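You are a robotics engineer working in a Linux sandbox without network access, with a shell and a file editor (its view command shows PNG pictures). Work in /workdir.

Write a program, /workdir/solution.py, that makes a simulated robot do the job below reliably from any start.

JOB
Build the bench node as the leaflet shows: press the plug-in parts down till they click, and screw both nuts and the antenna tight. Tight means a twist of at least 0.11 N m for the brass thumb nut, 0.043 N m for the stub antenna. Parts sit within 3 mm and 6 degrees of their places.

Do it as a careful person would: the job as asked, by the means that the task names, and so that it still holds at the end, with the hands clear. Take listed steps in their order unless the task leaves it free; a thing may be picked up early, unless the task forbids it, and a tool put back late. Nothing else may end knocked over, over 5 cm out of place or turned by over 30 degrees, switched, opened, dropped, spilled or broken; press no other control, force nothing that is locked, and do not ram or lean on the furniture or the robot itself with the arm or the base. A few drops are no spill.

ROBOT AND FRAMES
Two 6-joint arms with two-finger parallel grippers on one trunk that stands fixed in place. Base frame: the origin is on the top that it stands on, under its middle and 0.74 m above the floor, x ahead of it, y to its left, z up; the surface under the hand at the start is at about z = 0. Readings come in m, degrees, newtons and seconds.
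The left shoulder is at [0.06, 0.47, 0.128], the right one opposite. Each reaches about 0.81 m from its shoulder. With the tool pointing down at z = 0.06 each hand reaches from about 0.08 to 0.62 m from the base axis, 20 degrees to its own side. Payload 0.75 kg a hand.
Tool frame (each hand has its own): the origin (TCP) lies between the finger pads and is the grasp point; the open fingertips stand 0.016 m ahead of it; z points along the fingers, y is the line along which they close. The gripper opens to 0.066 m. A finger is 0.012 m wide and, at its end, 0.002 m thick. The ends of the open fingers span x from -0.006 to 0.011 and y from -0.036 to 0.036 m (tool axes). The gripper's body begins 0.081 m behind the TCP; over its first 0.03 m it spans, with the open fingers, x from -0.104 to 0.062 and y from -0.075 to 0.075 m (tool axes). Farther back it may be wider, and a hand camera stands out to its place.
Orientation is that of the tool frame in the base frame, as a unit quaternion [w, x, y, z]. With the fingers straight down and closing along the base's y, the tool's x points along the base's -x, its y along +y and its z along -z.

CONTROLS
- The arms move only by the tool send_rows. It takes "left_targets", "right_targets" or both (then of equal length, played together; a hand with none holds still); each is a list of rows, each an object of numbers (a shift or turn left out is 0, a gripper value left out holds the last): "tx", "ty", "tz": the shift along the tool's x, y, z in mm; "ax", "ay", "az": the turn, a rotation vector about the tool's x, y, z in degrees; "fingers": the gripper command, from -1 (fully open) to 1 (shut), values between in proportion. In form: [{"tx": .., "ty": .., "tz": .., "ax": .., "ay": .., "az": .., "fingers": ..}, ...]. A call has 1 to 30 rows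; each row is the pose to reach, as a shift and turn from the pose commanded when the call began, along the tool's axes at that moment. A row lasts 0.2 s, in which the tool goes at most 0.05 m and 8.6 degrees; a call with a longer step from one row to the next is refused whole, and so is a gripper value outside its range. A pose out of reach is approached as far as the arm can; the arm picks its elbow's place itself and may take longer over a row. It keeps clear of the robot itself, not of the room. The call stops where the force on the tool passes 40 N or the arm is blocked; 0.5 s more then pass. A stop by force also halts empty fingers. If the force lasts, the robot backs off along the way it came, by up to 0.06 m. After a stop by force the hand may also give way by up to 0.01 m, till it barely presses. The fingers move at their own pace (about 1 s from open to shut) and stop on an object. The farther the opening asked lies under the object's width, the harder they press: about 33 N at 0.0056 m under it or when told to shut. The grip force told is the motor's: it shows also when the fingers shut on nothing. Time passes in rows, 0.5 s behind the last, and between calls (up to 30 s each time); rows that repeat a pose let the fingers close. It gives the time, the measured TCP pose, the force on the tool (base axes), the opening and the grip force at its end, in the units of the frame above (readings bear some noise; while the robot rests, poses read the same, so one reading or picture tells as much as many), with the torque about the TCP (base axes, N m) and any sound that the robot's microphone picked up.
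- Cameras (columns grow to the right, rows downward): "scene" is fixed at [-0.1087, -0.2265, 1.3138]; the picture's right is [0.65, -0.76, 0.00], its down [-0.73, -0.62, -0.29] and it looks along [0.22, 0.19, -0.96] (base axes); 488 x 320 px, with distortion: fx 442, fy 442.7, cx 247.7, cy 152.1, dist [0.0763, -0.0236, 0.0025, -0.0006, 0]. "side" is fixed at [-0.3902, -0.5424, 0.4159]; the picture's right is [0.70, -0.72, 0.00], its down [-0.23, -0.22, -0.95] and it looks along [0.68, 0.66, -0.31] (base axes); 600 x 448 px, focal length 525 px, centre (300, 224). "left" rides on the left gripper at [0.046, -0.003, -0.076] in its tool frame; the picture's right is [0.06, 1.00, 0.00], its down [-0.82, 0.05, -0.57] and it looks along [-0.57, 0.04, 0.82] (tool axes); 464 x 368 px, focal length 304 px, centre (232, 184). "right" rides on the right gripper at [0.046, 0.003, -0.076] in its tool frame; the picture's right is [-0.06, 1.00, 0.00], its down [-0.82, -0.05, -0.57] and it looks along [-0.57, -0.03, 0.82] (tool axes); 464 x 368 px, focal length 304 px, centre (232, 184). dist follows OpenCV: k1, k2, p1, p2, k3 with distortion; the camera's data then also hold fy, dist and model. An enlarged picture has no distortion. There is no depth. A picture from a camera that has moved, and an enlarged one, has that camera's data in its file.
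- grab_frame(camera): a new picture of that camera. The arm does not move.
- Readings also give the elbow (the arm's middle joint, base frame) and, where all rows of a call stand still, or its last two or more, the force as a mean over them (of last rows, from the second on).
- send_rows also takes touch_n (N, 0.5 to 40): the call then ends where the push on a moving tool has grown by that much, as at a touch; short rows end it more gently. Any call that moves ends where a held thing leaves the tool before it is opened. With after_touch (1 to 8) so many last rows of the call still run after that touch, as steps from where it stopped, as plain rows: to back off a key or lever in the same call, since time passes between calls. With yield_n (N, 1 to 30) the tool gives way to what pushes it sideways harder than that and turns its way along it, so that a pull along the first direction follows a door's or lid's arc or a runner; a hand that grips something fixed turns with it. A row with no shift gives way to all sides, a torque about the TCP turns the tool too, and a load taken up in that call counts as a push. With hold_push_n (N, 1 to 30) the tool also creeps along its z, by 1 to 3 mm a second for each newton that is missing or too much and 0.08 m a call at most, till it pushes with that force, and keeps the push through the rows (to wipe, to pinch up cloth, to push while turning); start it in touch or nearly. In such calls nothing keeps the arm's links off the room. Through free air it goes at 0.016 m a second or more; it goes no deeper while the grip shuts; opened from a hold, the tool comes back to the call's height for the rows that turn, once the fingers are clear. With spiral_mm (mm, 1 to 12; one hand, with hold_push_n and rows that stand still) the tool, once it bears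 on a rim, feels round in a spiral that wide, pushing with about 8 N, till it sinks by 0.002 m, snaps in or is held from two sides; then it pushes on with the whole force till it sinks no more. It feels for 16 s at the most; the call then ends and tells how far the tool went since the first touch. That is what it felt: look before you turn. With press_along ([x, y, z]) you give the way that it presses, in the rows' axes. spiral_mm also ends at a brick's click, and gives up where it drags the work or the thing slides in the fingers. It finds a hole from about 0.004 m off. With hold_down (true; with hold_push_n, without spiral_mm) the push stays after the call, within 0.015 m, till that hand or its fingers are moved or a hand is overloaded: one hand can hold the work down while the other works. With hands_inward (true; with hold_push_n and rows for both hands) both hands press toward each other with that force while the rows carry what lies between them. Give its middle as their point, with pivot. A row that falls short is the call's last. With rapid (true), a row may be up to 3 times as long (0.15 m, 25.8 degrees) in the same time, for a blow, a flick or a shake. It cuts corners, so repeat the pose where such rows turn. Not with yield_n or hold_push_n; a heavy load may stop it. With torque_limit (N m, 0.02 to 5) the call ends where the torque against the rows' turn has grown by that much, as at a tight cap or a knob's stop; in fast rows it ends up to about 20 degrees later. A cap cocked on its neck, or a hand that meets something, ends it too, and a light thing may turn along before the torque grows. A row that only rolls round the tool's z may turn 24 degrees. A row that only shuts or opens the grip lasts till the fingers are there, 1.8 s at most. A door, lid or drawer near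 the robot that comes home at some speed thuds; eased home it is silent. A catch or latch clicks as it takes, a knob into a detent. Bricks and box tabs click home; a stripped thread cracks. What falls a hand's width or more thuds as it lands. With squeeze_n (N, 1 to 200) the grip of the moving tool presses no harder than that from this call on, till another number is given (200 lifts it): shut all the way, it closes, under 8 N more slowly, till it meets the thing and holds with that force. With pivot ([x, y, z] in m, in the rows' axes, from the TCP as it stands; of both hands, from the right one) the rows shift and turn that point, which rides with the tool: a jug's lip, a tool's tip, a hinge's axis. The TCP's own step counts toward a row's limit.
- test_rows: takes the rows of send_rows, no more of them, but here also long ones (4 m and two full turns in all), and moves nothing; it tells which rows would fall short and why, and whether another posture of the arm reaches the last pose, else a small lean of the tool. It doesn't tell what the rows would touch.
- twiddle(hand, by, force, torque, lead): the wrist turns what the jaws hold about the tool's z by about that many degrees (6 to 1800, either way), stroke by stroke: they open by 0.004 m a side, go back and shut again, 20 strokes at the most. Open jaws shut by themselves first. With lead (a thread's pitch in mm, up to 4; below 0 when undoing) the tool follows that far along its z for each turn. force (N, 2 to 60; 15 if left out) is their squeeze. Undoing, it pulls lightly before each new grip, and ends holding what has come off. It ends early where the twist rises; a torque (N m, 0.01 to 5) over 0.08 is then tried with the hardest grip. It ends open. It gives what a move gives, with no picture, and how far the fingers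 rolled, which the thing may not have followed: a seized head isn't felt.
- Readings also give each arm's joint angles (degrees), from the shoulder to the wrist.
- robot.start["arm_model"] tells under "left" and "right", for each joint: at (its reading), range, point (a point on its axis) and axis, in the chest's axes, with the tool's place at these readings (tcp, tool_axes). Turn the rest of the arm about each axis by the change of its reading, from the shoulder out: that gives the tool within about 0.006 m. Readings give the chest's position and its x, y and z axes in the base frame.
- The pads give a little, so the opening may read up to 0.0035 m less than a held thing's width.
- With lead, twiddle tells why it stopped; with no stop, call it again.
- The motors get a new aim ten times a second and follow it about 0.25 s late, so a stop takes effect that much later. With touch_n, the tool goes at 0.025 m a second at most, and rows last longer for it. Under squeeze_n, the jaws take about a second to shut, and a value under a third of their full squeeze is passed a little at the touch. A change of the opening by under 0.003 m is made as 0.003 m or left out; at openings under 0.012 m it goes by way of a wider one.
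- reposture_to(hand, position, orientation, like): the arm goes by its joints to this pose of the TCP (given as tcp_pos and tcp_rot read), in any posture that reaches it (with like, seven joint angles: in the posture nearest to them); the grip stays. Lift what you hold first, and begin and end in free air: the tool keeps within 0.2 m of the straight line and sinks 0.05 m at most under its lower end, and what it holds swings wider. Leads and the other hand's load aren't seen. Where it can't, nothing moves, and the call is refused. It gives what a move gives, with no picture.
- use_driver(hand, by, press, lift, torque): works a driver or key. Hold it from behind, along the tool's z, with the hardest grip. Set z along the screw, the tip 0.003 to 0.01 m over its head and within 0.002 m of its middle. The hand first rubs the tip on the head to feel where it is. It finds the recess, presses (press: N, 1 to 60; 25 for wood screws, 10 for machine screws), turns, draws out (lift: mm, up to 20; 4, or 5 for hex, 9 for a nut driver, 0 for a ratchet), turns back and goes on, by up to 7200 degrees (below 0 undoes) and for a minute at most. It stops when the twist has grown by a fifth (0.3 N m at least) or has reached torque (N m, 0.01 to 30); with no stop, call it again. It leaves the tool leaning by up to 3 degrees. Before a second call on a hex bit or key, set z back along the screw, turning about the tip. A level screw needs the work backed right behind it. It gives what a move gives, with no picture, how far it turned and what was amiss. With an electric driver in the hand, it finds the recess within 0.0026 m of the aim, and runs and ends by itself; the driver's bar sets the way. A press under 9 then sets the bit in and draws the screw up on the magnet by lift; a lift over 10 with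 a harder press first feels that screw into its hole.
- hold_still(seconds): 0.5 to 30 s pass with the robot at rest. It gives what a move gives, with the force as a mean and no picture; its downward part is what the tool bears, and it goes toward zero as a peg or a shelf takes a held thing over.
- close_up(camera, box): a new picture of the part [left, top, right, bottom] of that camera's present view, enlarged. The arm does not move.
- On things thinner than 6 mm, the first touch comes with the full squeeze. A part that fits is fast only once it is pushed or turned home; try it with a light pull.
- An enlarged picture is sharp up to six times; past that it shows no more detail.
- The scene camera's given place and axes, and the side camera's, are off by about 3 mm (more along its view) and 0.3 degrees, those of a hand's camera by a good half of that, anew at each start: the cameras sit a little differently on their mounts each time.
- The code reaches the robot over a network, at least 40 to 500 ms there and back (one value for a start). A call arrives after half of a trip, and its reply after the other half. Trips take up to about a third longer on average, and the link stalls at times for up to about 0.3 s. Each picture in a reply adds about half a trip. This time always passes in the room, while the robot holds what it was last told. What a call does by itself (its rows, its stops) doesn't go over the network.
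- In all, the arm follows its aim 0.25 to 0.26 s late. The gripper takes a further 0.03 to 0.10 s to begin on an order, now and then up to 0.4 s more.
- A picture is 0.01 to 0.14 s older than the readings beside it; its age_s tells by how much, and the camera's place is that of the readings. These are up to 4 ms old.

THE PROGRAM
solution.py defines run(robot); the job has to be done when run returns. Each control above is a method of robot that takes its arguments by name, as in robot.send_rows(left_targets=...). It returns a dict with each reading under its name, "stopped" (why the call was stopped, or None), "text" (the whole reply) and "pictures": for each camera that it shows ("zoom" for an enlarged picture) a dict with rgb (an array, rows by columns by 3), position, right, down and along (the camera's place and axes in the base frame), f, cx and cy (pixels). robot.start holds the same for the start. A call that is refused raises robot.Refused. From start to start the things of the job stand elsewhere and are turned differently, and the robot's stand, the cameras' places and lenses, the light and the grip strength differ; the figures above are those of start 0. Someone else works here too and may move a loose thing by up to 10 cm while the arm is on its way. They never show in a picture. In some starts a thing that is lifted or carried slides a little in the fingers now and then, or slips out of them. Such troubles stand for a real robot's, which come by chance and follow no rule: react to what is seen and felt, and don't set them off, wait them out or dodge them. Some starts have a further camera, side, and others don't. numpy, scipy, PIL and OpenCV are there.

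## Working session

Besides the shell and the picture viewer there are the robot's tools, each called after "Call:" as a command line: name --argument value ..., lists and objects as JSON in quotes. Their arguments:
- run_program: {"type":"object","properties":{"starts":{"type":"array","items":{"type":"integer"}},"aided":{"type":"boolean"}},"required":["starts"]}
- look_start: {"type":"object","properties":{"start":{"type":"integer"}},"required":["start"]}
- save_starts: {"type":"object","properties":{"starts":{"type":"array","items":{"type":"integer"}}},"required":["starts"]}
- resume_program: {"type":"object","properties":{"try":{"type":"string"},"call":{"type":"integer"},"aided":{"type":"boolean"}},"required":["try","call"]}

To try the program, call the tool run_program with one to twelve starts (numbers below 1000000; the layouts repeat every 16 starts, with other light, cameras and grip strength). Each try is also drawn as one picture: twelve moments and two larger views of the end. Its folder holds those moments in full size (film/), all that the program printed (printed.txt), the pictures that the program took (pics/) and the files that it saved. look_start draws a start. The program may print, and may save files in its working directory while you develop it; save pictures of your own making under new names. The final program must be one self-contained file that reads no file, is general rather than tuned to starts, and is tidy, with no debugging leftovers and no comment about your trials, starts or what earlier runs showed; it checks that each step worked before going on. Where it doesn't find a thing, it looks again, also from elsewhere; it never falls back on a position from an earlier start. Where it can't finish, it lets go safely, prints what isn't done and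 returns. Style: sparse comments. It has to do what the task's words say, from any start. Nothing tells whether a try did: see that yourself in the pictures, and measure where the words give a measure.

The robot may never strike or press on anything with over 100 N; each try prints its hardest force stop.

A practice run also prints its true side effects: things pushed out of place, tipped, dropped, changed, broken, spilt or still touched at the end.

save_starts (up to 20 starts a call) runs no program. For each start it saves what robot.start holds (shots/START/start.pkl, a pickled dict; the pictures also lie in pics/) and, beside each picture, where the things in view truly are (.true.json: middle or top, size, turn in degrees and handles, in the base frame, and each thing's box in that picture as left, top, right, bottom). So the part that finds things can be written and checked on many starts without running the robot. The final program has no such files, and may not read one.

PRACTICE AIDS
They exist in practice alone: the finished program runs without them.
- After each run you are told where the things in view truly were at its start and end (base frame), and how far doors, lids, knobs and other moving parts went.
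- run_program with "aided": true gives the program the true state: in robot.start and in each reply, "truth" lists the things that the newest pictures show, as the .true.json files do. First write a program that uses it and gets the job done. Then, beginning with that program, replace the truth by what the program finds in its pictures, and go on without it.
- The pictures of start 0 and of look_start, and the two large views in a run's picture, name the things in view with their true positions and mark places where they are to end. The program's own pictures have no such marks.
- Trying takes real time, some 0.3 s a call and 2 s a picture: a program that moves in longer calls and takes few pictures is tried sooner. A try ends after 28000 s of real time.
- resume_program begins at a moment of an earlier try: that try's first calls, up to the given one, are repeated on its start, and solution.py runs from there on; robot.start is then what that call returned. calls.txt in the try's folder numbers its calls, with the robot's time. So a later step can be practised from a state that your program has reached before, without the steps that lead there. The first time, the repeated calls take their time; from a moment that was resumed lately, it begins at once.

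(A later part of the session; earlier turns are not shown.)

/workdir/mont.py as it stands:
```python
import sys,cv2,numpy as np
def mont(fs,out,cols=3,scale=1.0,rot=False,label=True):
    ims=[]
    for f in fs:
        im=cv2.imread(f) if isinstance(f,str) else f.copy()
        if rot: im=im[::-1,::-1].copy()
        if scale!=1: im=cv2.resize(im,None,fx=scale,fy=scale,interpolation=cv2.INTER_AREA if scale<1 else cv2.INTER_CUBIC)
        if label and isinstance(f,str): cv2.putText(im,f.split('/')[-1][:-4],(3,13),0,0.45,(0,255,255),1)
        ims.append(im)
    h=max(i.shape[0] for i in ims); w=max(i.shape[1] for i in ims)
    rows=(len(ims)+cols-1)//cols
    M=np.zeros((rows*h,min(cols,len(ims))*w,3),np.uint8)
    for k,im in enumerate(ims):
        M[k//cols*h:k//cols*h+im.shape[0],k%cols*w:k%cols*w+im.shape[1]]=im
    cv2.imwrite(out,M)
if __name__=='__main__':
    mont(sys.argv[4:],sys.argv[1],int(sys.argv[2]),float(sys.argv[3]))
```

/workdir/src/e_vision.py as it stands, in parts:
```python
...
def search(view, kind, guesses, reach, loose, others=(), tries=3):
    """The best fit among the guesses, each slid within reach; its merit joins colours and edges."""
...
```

View /tmp/o.png

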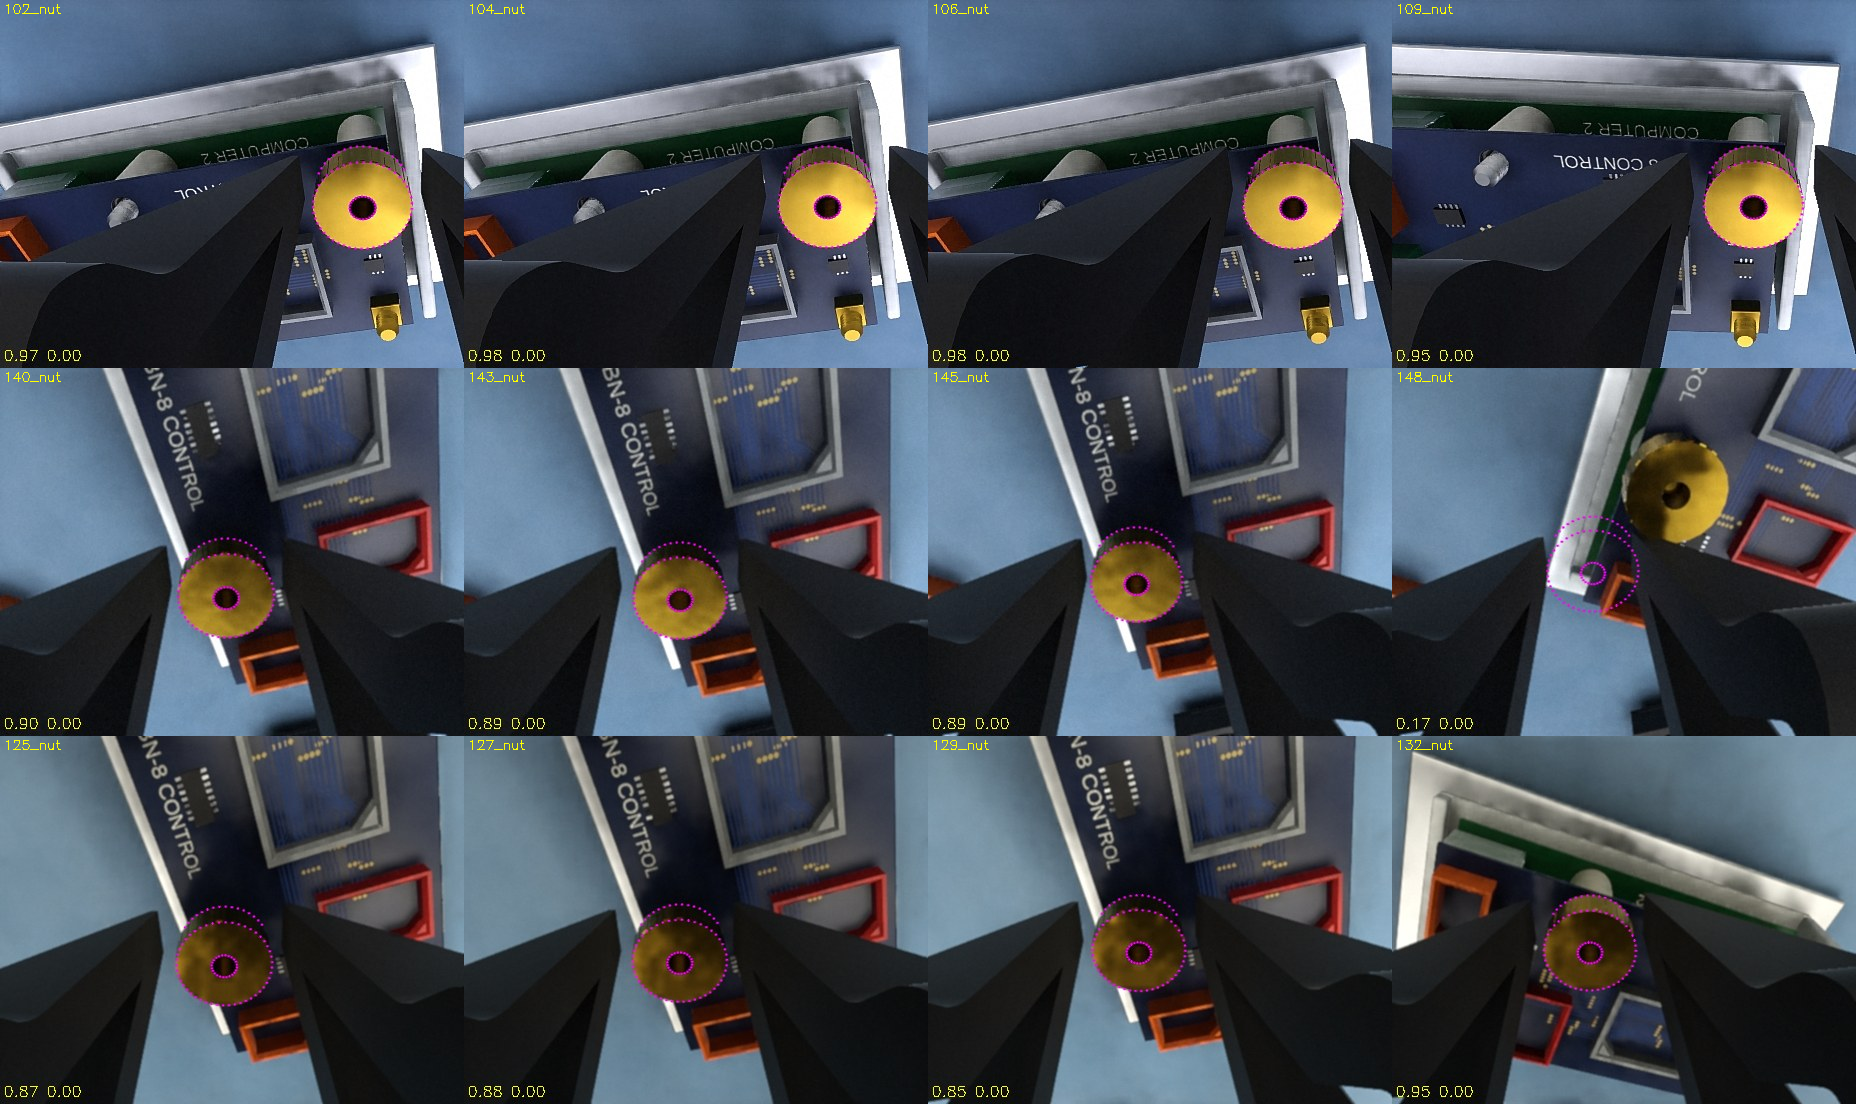

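```bash
cd /workdir && f(){ sed 's/^\[\([0-9]*\) [0-9]*s c[0-9]*\]/\1/' | grep -v -E "poise|^  File|^    [a-z~^]|^ *[~^]+$" | cut -c1-140; }; echo == 12; awk '/===== comp/{f=1} f' runs/021_start12/log.txt | f | head -48; echo == 13;  awk '/===== comp/{f=1} f' runs/021_start13/log.txt | f | head -24; echo == 15;  awk '/===== comp/{f=1} f' runs/021_start15/log.txt | f | tail -22; echo == 8; cat runs/021_start8/log.txt | tail -n 26 | cut -c1-140 | grep -v "^    "
```

```text
== 12
109 ===== computer board
109 plan chassis right final True cost 1.17 0.99 lean 0.40 w 4.60
111 #18 check chassis sup 0.78 len 653 d [-0.08  0.41 -0.33] [ 0.31  0.09 -0.01]
113 #19 check chassis sup 0.78 len 478 d [ 0.21  0.18 -0.39] [-0.12  0.12 -0.05]
117 pick miss [0.53 1.11 0.22] force [0.9 0.2 1.5]
118 gripped chassis 4.00 4.60 28.90 force [0.14 0.4  3.03] moved [0.26 1.28 0.28]
120 #20 hold chassis sup 0.68 len 384 d [-0.11 -0.11  0.31] [0.31 0.06 0.5 ]
122 #21 hold chassis sup 0.69 len 386 d [0.14 0.01 0.29] [ 0.21 -0.06 -0.1 ]
124 put [ 0.79  0.28 -2.82] [-0.7  1.5  1.7]
125 put [ 0.5   0.94 -1.84] [-1.  -1.   0.8]
129 #22 check chassis sup 0.79 len 655 d [-1.32  2.39  2.74] [-0.04 -4.79 -0.87]
129 plan computer board right final True cost 0.98 1.25 lean 0.00 w 32.50
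131 #23 check node sup 0.48 len 544 d [ 2.56  0.18 -0.69] [-0.06  4.63  2.13]
131 #24 check node sup 0.48 len 544 d [ 2.53  0.15 -0.63] [-0.06  4.63  2.13]
134 relocated chassis [246.   61.    5.8]
137 #25 first chassis sup 0.88 len 668 d [ 0.79  0.83 -0.72] [ 0.04 -3.94  0.04]
137 plan computer board right final True cost 0.60 1.10 lean 0.00 w 40.80
140 #26 check node sup 0.50 len 606 d [-0.41 -0.53 -2.16] [-0.03  3.55 -2.78]
140 #27 check node sup 0.50 len 606 d [-0.41 -0.53 -2.16] [-0.03  3.55 -2.78]
143 relocated chassis [246.   61.    5.8]
146 #28 first chassis sup 0.88 len 667 d [ 0.55  0.81 -0.82] [ 0.04 -4.13  0.01]
146 plan computer board right final True cost 0.60 1.16 lean 0.00 w 40.80
149 #29 check node sup 0.50 len 605 d [-0.46 -0.67 -1.57] [-0.    3.79 -2.78]
149 #30 check node sup 0.51 len 605 d [-0.46 -0.67 -1.57] [-0.    3.78 -2.78]
152 relocated chassis [246.   61.    5.8]
155 #31 first chassis sup 0.88 len 667 d [ 0.96  0.87 -0.7 ] [ 0.02 -4.19 -0.05]
155 plan computer board right final True cost 0.60 1.18 lean 0.00 w 40.80
158 #32 check node sup 0.51 len 604 d [-1.07 -0.93 -2.03] [-0.    3.83 -2.7 ]
158 #33 check node sup 0.51 len 604 d [-1.07 -0.93 -2.03] [-0.    3.83 -2.7 ]
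161 relocated chassis [246.   61.    5.8]
164 #34 first chassis sup 0.88 len 667 d [ 0.72  1.04 -0.59] [ 0.05 -3.97 -0.01]
164 plan computer board right final True cost 0.60 1.12 lean 0.00 w 40.80
167 #35 check node sup 0.49 len 604 d [-0.6  -0.38 -1.96] [-0.04  3.57 -2.7 ]
167 #36 check node sup 0.50 len 604 d [-0.59 -0.38 -1.96] [-0.05  3.58 -2.71]
171 relocated chassis [246.   61.    5.8]
174 #37 first chassis sup 0.88 len 667 d [ 0.56  0.91 -0.81] [-0.03 -4.14  0.02]
175 checkpoint 1 call 175
175 ===== cooler
175 plan cooler right final True cost 0.00 0.08 lean 0.00 w 20
178 #38 check cooler sup 0.88 len 247 d [-1.02  1.13 -2.79] [0.35 0.32 0.33]
180 #39 check cooler sup 0.90 len 245 d [ 0.1   0.14 -0.34] [-0.01  0.35  0.03]
183 pick miss [0.03 0.78 0.73] force [0.6 0.4 1. ]
184 gripped cooler 19.20 20 28.90 force [-0.6  -1.67  2.29] moved [-0.52  1.08  0.78]
186 #40 hold cooler sup 0.84 len 241 d [-0.41 -0.05 -0.01] [-0.22 -0.36  0.25]
188 #41 hold cooler sup 0.89 len 241 d [-0.11 -0.14  0.27] [ 0.3  -0.32 -0.4 ]
188 #42 check node sup 0.65 len 173 d [-1.68  2.45 -4.96] [-0.12  4.08  3.96]
191 #43 hold cooler sup 0.93 len 241 d [ 0.32  0.17 -0.84] [0.07 0.13 0.19]
191 #44 check node sup 0.92 len 71 d [ 0.67  0.02 -0.05] [-0.    0.01  0.5 ]
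== 13
117 ===== computer board
117 plan chassis right final True cost 0.09 0.00 lean 0.56 w 3
119 #18 check chassis sup 0.57 len 283 d [-2.23 -0.55 -0.06] [-0.25 -0.01 -0.45]
122 relocated chassis [124.  -79.   -0.2]
124 #19 first chassis sup 0.90 len 645 d [10.39  0.79 -2.21] [-0.06 -0.53 -0.56]
124 plan chassis right final True cost 0.09 0.00 lean 0.54 w 3
126 #20 check chassis sup 0.57 len 280 d [-2.36 -0.77 -0.52] [-0.18  0.05 -0.42]
129 relocated chassis [124.  -79.   -0.2]
131 #21 first chassis sup 0.90 len 642 d [10.83  0.78 -2.29] [-0.02 -0.55 -0.55]
131 plan chassis right final True cost 0.08 0.00 lean 0.55 w 3
133 #22 check chassis sup 0.55 len 270 d [-2.74 -1.07 -0.36] [-0.13 -0.04 -0.36]
136 relocated chassis [124.  -79.   -0.2]
138 #23 first chassis sup 0.90 len 644 d [10.32  0.84 -2.21] [-0.08 -0.57 -0.51]
138 plan chassis right final True cost 0.09 0.00 lean 0.58 w 3
140 #24 check chassis sup 0.57 len 278 d [-2.37 -0.72 -0.36] [-0.16  0.1  -0.46]
143 relocated chassis [124.  -79.   -0.2]
145 #25 first chassis sup 0.90 len 646 d [10.17  0.55 -2.3 ] [-0.12 -0.5  -0.54]
145 plan chassis right final True cost 0.09 0.00 lean 0.51 w 3
147 #26 check chassis sup 0.56 len 275 d [-2.26 -0.53 -0.3 ] [-0.21  0.02 -0.42]
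150 relocated chassis [124.  -79.   -0.2]
152 #27 first chassis sup 0.89 len 646 d [10.28  0.61 -2.25] [-0.13 -0.53 -0.53]
152 plan chassis right final True cost 0.09 0.00 lean 0.55 w 3
154 #28 check chassis sup 0.58 len 285 d [-2.32 -0.63 -0.38] [-0.2  -0.02 -0.41]
157 relocated chassis [124.  -79.   -0.2]
== 15
107 plan chassis right final True cost 0.00 0.00 lean 0.22 w 3
109 #18 check chassis sup 0.80 len 301 d [ 0.29 -0.14 -0.26] [ 0.23  0.01 -0.09]
111 #19 check chassis sup 0.69 len 232 d [-0.16  0.01  0.27] [-0.07 -0.1   0.46]
115 pick miss [0.04 1.52 1.44] force [-0.7 -0.9  1.3]
116 gripped chassis 3.60 3 28.10 force [-0.98 -2.29  1.82] moved [0.74 2.38 2.03]
118 #20 hold chassis sup 0.62 len 125 d [ 0.25 -0.28  0.5 ] [ 0.16 -0.04 -0.12]
120 #21 hold chassis sup 0.62 len 112 d [ 1.91 -0.06 -1.96] [ 0.97 -9.06  0.25]
122 put [-0.27  0.27 -7.99] [-0.7 -3.8  7.4]
126 #22 check chassis sup 0.83 len 316 d [ 0.38 -2.13 -0.53] [-0.16 -0.25  0.46]
126 plan computer board left final True cost 0.00 0.09 lean 0.00 w 58
130 #23 check node sup 0.87 len 532 d [ 0.52 -0.23 -0.09] [0.09 0.31 0.1 ]
132 #24 check node sup 0.87 len 548 d [ 0.01 -0.15  0.12] [-0.    0.02  0.01]
134 #25 check computer board sup 0.77 len 967 d [ 0.13 -0.58  0.34] [0.19 0.19 0.01]
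136 #26 check computer board sup 0.79 len 955 d [-0.18 -0.16 -0.28] [-0.11 -0.07 -0.07]
139 pick miss [-1.54  0.57  0.05] force [0.1 1.9 1.1]
140 gripped computer board 56.80 58 27.70 force [-0.9   1.63  1.59] moved [-1.51  0.97  0.15]
142 #27 hold computer board sup 0.76 len 972 d [-0.11  0.02 -0.06] [-0.1  -0.05 -0.07]
143   reply send_rows stopped in row 5 (left hand): the held thing left the tool; the commanded pose is now the measured one
143 Traceback (most recent call last):
    Fitting(self, arm, step, tools[0, costs.argmin()]).run()
<run_path>.Trouble: stopped in row 5 (left hand): the held thing left the tool; the commanded pose is now the measured one

== 8
[89 174s c4] sweep left 2.00 2.00
[96 182s c5] #13 first chassis sup 0.84 len 712 d [-1.44  0.31  0.66] [-0.41 -0.23  0.2 ]
[99 192s c5] #14 first controller board sup 0.75 len 1248 d [-6.47  2.83  0.56] [ 0.03 -0.2   0.44]
[102 202s c5] #15 first three-pole plug sup 0.96 len 140 d [-0.51 -2.35  2.14] [ 0.08 -0.21  1.75]
[104 204s c5] #16 first four-pole plug sup 0.86 len 171 d [-0.04 -1.3   2.39] [-0.18 -0.17  1.75]
[106 207s c5] #17 first fan sup 0.96 len 232 d [ 2.41 -1.14 -0.27] [-0.1   0.03  0.69]
[107 208s c5] checkpoint 0 call 107
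[107 208s c5] ===== computer board
[107 208s c5] plan computer board left final True cost 0.09 0.83 lean 0.00 w 58
[108 212s c5] Traceback (most recent call last):
  File "solution.py", line 1754, in run
  File "solution.py", line 1613, in do
  File "solution.py", line 1595, in carry
  File "solution.py", line 1303, in travel
  File "solution.py", line 1103, in route
<run_path>.Trouble: no clear way for the left arm
```

```bash
cd /workdir && python3 mont.py /tmp/o.png 4 1 runs/021_start12/dbg/0{21,22,25}_*.jpg runs/021_start13/dbg/0{18,19}_*.jpg runs/021_start15/dbg/0{20,21,27}_*.jpg; f(){ sed 's/^\[\([0-9]*\) [0-9]*s c[0-9]*\]/\1/' | grep -v -E "poise|^  File|^    [a-z~^]|^ *[~^]+$" | cut -c1-140; }; echo == 6; awk '/===== comp/{f=1} f' runs/021_start6/log.txt | f | grep -v " dip " | head -42; echo == 3;  cat runs/021_start3/log.txt | f | tail -22; grep " cal [rl]" runs/021_start13/log.txt | tail -1;  grep " cal [rl]" runs/021_start6/log.txt | tail -1
```

```text
== 6
105 ===== computer board
105 plan computer board right final True cost 0.00 0.04 lean 0.00 w 58
107 #18 check node sup 0.64 len 418 d [-4.26  0.77 -0.12] [ 0.01 -0.07  0.04]
109 #19 check node sup 0.64 len 440 d [ 0.04  0.02 -0.09] [ 0.04 -0.12  0.  ]
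111 #20 check computer board sup 0.75 len 926 d [ 0.13 -0.15 -0.14] [0.08 0.27 0.13]
113 #21 check computer board sup 0.77 len 907 d [-0.3   0.49 -0.27] [ 0.09 -0.12 -0.06]
121 pick miss [ 1.55 -0.96 -0.56] force [-3.1 -4.3 -0.5]
122 gripped computer board 56.90 58 31.20 force [-1.43 -5.59  0.63] moved [ 1.68 -1.3  -0.46]
124 #22 hold computer board sup 0.76 len 876 d [ 0.01 -0.01  0.07] [ 0.29 -0.05 -0.23]
127 #23 hold computer board sup 0.70 len 874 d [ 0.15  0.05 -0.1 ] [0.24 0.1  0.06]
132 hover [0. 0.] [-0.03 -0.18  1.93] [ 0.5  -0.14  0.25] [-0.4 -2.9 -0.5]
136 #24 hold computer board sup 0.69 len 874 d [ 0.02 -0.02 -0.01] [-0.16 -0.06  0.01]
136 dipped [-0.94 -0.76 -0.84] [-2.4 -3.3  1.6]
140 hover [0.25 0.  ] [ 0.16 -0.23  2.08] [ 0.78 -0.32  0.28] [-1.2 -2.3  0.1]
144 #25 hold computer board sup 0.69 len 873 d [-0.02 -0.    0.  ] [0.   0.02 0.02]
144 dipped [-0.21 -0.65 -0.84] [-2.3 -3.9  3.7]
148 hover [0.25 0.25] [ 0.54 -0.91  4.79] [ 1.06 -0.43  0.09] [ 1.4  3.4 -2.1]
152 #26 hold computer board sup 0.69 len 873 d [-0.06 -0.    0.02] [-0.14  0.1   0.01]
152 dipped [ 0.16  0.49 -1.03] [-0.3 -0.7  5.7]
156 hover [ 0.75 -0.25] [ 0.65 -0.58  1.65] [ 0.81 -0.2   0.3 ] [-1.7 -0.8 -0.6]
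160 #27 hold computer board sup 0.69 len 876 d [-0.   -0.03  0.01] [ 0.01 -0.03  0.01]
160 dipped [ 0.   -0.92 -0.82] [-1.  -2.4  5.8]
166 hover [-0.5  0.5] [-0.49  0.19  1.81] [ 0.33  0.01 -0.02] [-1.4 -1.8  0.8]
170 #28 hold computer board sup 0.70 len 874 d [ 0.07  0.02 -0.06] [ 0.03 -0.    0.01]
170 dipped [-0.27 -0.45 -0.8 ] [-1.5 -3.3  3.7]
176 hover [1. 0.] [ 1.04 -0.38  2.2 ] [0.28 0.01 0.23] [-2.  -3.4 -0.9]
180 #29 hold computer board sup 0.70 len 874 d [-0.07 -0.01  0.07] [-0.04 -0.03  0.01]
180 dipped [ 1.72 -1.45 -0.97] [-1.6 -4.   3.6]
185 hover [1. 0.] [ 1.04 -0.44  4.41] [ 0.45 -0.28 -0.06] [ 1.8  4.9 -1.1]
189 #30 hold computer board sup 0.71 len 885 d [-0.07 -0.07  0.17] [ 0.05 -0.09 -0.03]
189 dipped [ 0.84  1.42 -0.99] [-0.3 -2.   4.5]
194 hover [-0.75  0.75] [-1.4   0.28  2.25] [ 0.35 -0.14 -0.13] [-2.8 -3.1 -0.3]
198 #31 hold computer board sup 0.70 len 874 d [ 0.14  0.09 -0.26] [-0.03  0.09  0.04]
198 dipped [-1.33 -0.03 -0.69] [-0.7 -1.2  5.5]
200 hover [1. 0.] [ 1.13 -0.6   4.63] [ 0.47 -0.27 -0.09] [ 2.4  4.  -0.3]
204 #32 hold computer board sup 0.71 len 873 d [-0.01 -0.01 -0.01] [-0.01  0.02  0.04]
204 dipped [ 1.69  0.84 -0.99] [ 0.1 -0.3  7.1]
205 Traceback (most recent call last):
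    Fitting(self, arm, step, tools[0, costs.argmin()]).run()
<run_path>.Trouble: the computer board found no way into its seat

== 3
273 #68 check node sup 0.82 len 780 d [-0.04 -0.14 -0.19] [-0.15  0.05 -0.14]
273 #69 after spacer sup 0.95 len 43 d [ 0.04 -0.2   1.61] [ 0.08  0.18 -0.  ]
274 checkpoint 3 call 274
274 ===== spacer
274 plan spacer right final True cost 0.00 0.00 lean 0.00 w 12
276 #70 check spacer sup 0.94 len 56 d [ 6.16 -2.6   0.58] [ 0.17  0.1  -0.15]
278 #71 check spacer sup 0.93 len 56 d [-0.02 -0.07 -0.5 ] [-0.02 -0.08 -0.01]
283 pick miss [-0.38 -1.11 -0.1 ] force [-1.  -0.5  1.8]
284 gripped spacer 10.40 12 33.30 force [-1.24 -0.76  0.87] moved [-0.52 -1.34 -0.02]
286 #72 hold spacer sup 0.85 len 55 d [ 1.15 -0.01 -0.18] [-0.07  0.38 -0.06]
288 #73 hold spacer sup 0.87 len 55 d [ 0.06  0.03 -0.12] [ 0.08  0.56 -0.  ]
288 #74 check node sup 0.60 len 655 d [-0.24  2.52  0.16] [0.24 0.51 0.04]
288 #75 check node sup 0.60 len 655 d [-0.24  2.52  0.16] [0.23 0.51 0.04]
291 relocated chassis [ 195.  -180.    -0.2]
294 #76 first chassis sup 0.71 len 666 d [ 8.15 -3.57 -0.22] [-0.21 -0.31  0.01]
294 plan spacer right final True cost 0.00 0.00 lean 0.93 w 12
297 #77 check spacer sup 0.43 len 14 d [-4.05 15.4   0.41] [-0.01 -0.16  0.36]
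301 relocated spacer [ 172.  -135.    15.5]
304 #78 first spacer sup 0.87 len 56 d [ 8.1  -3.64  0.42] [-0.2   0.05 89.99]
304 Traceback (most recent call last):
<run_path>.Trouble: no grip takes the spacer to its place

[48 130s c4] cal left [ 1.37  0.19 -0.38 -2.64 -2.1  -0.99] [257.65  93.3   23.6 ] [ 20.72  13.23  27.    76.44 101.45  13.69   3.06   8.6   16.09   6.05   6.58  69.8 ]
[46 110s c4] cal left [ 0.88  0.26 -0.08 -1.5   0.36 -0.28] [235.47  35.26  23.6 ] [3.11 8.08 5.01 4.75 4.36 2.18 6.61 1.78 2.03 1.72 2.82 1.71]
```

View /tmp/o.png

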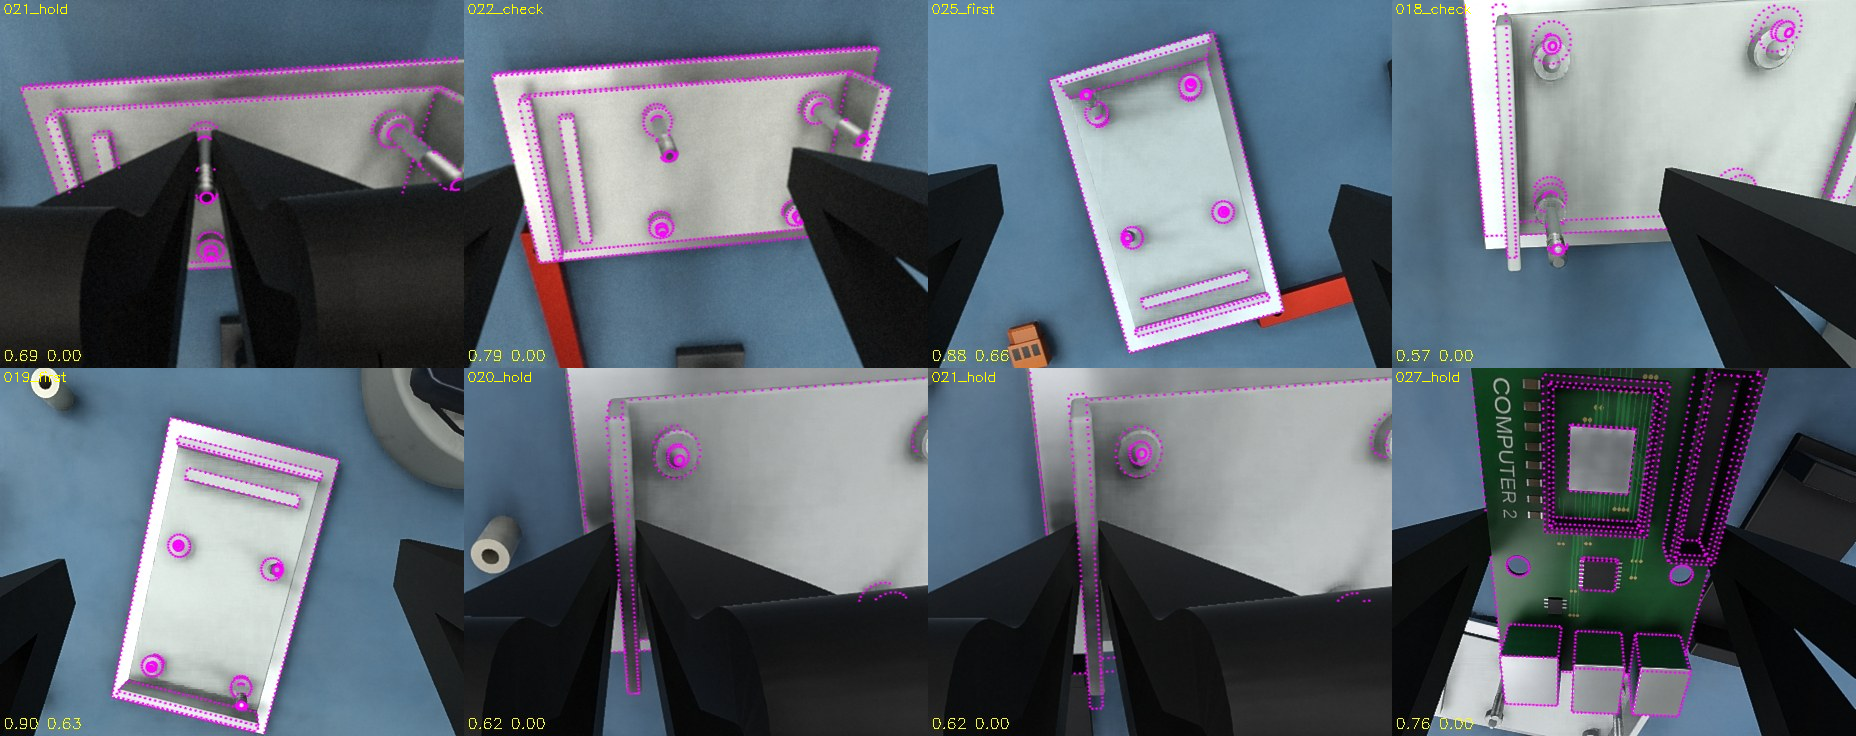

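```bash
cd /workdir && python3 mont.py /tmp/o.png 3 1.3 runs/021_start6/dbg/0{18,19,24}_*.jpg runs/021_start3/dbg/0{68,74,76}_*.jpg; grep -h " hold " runs/02[01]_start*/log.txt runs/019_start*/log.txt | wc -l; python3 - <<'E'
import glob,re
import numpy as np
for f in sorted(glob.glob('/workdir/runs/021_start*/log.txt')+glob.glob('/workdir/runs/019_start*/log.txt')):
    for l in open(f):
        m=re.search(r' hold (.*) sup (\S+) len \d+ d \[(.*)\] \[(.*)\]',l)
        if m:
            d=np.array(m[3].split(),float); r=np.array(m[4].split(),float)
            if np.abs(d).max()>1.5 or np.abs(r).max()>3.5 or float(m[2])<.55: print(f.split('/')[-2],l.strip()[:130])
E
```

```text
407
019_start6 [259 418s c10] #64 hold spacer sup 0.56 len 54 d [-3.05 -0.06  3.03] [-0.13 -7.5  -0.  ]
021_start1 [133 271s c6] #23 hold computer board sup 0.75 len 936 d [-1.12  0.03  0.68] [0.09 8.13 0.31]
021_start1 [185 358s c8] #37 hold cooler sup 0.85 len 317 d [0.05 0.05 4.83] [0.1  0.1  0.18]
021_start11 [123 257s c7] #22 hold chassis sup 0.62 len 194 d [-0.04 -0.55  2.47] [ 0.7  -0.98 -0.34]
021_start11 [458 887s c15] #116 hold nut sup 0.94 len 74 d [-0.71 -0.03  3.32] [-0.01  2.05 -0.  ]
021_start11 [553 1077s c18] #140 hold nut sup 0.95 len 68 d [ 0.11 -0.01  1.68] [-0.01  3.28 -0.1 ]
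021_start13 [194 396s c11] #38 hold cooler sup 0.80 len 242 d [ 4.09 -0.    1.07] [-0.12 -1.1   0.16]
021_start15 [120 228s c7] #21 hold chassis sup 0.62 len 112 d [ 1.91 -0.06 -1.96] [ 0.97 -9.06  0.25]
021_start3 [125 282s c6] #20 hold chassis sup 0.57 len 105 d [ 0.69 -0.03  1.69] [-0.94 -0.06  0.87]
021_start3 [127 284s c7] #21 hold chassis sup 0.52 len 105 d [ 0.14 -0.08 -0.02] [ 0.05 -0.09  0.15]
021_start3 [202 426s c9] #41 hold cooler sup 0.79 len 321 d [-0.36 -0.09 -2.  ] [0.08 0.05 0.04]
```

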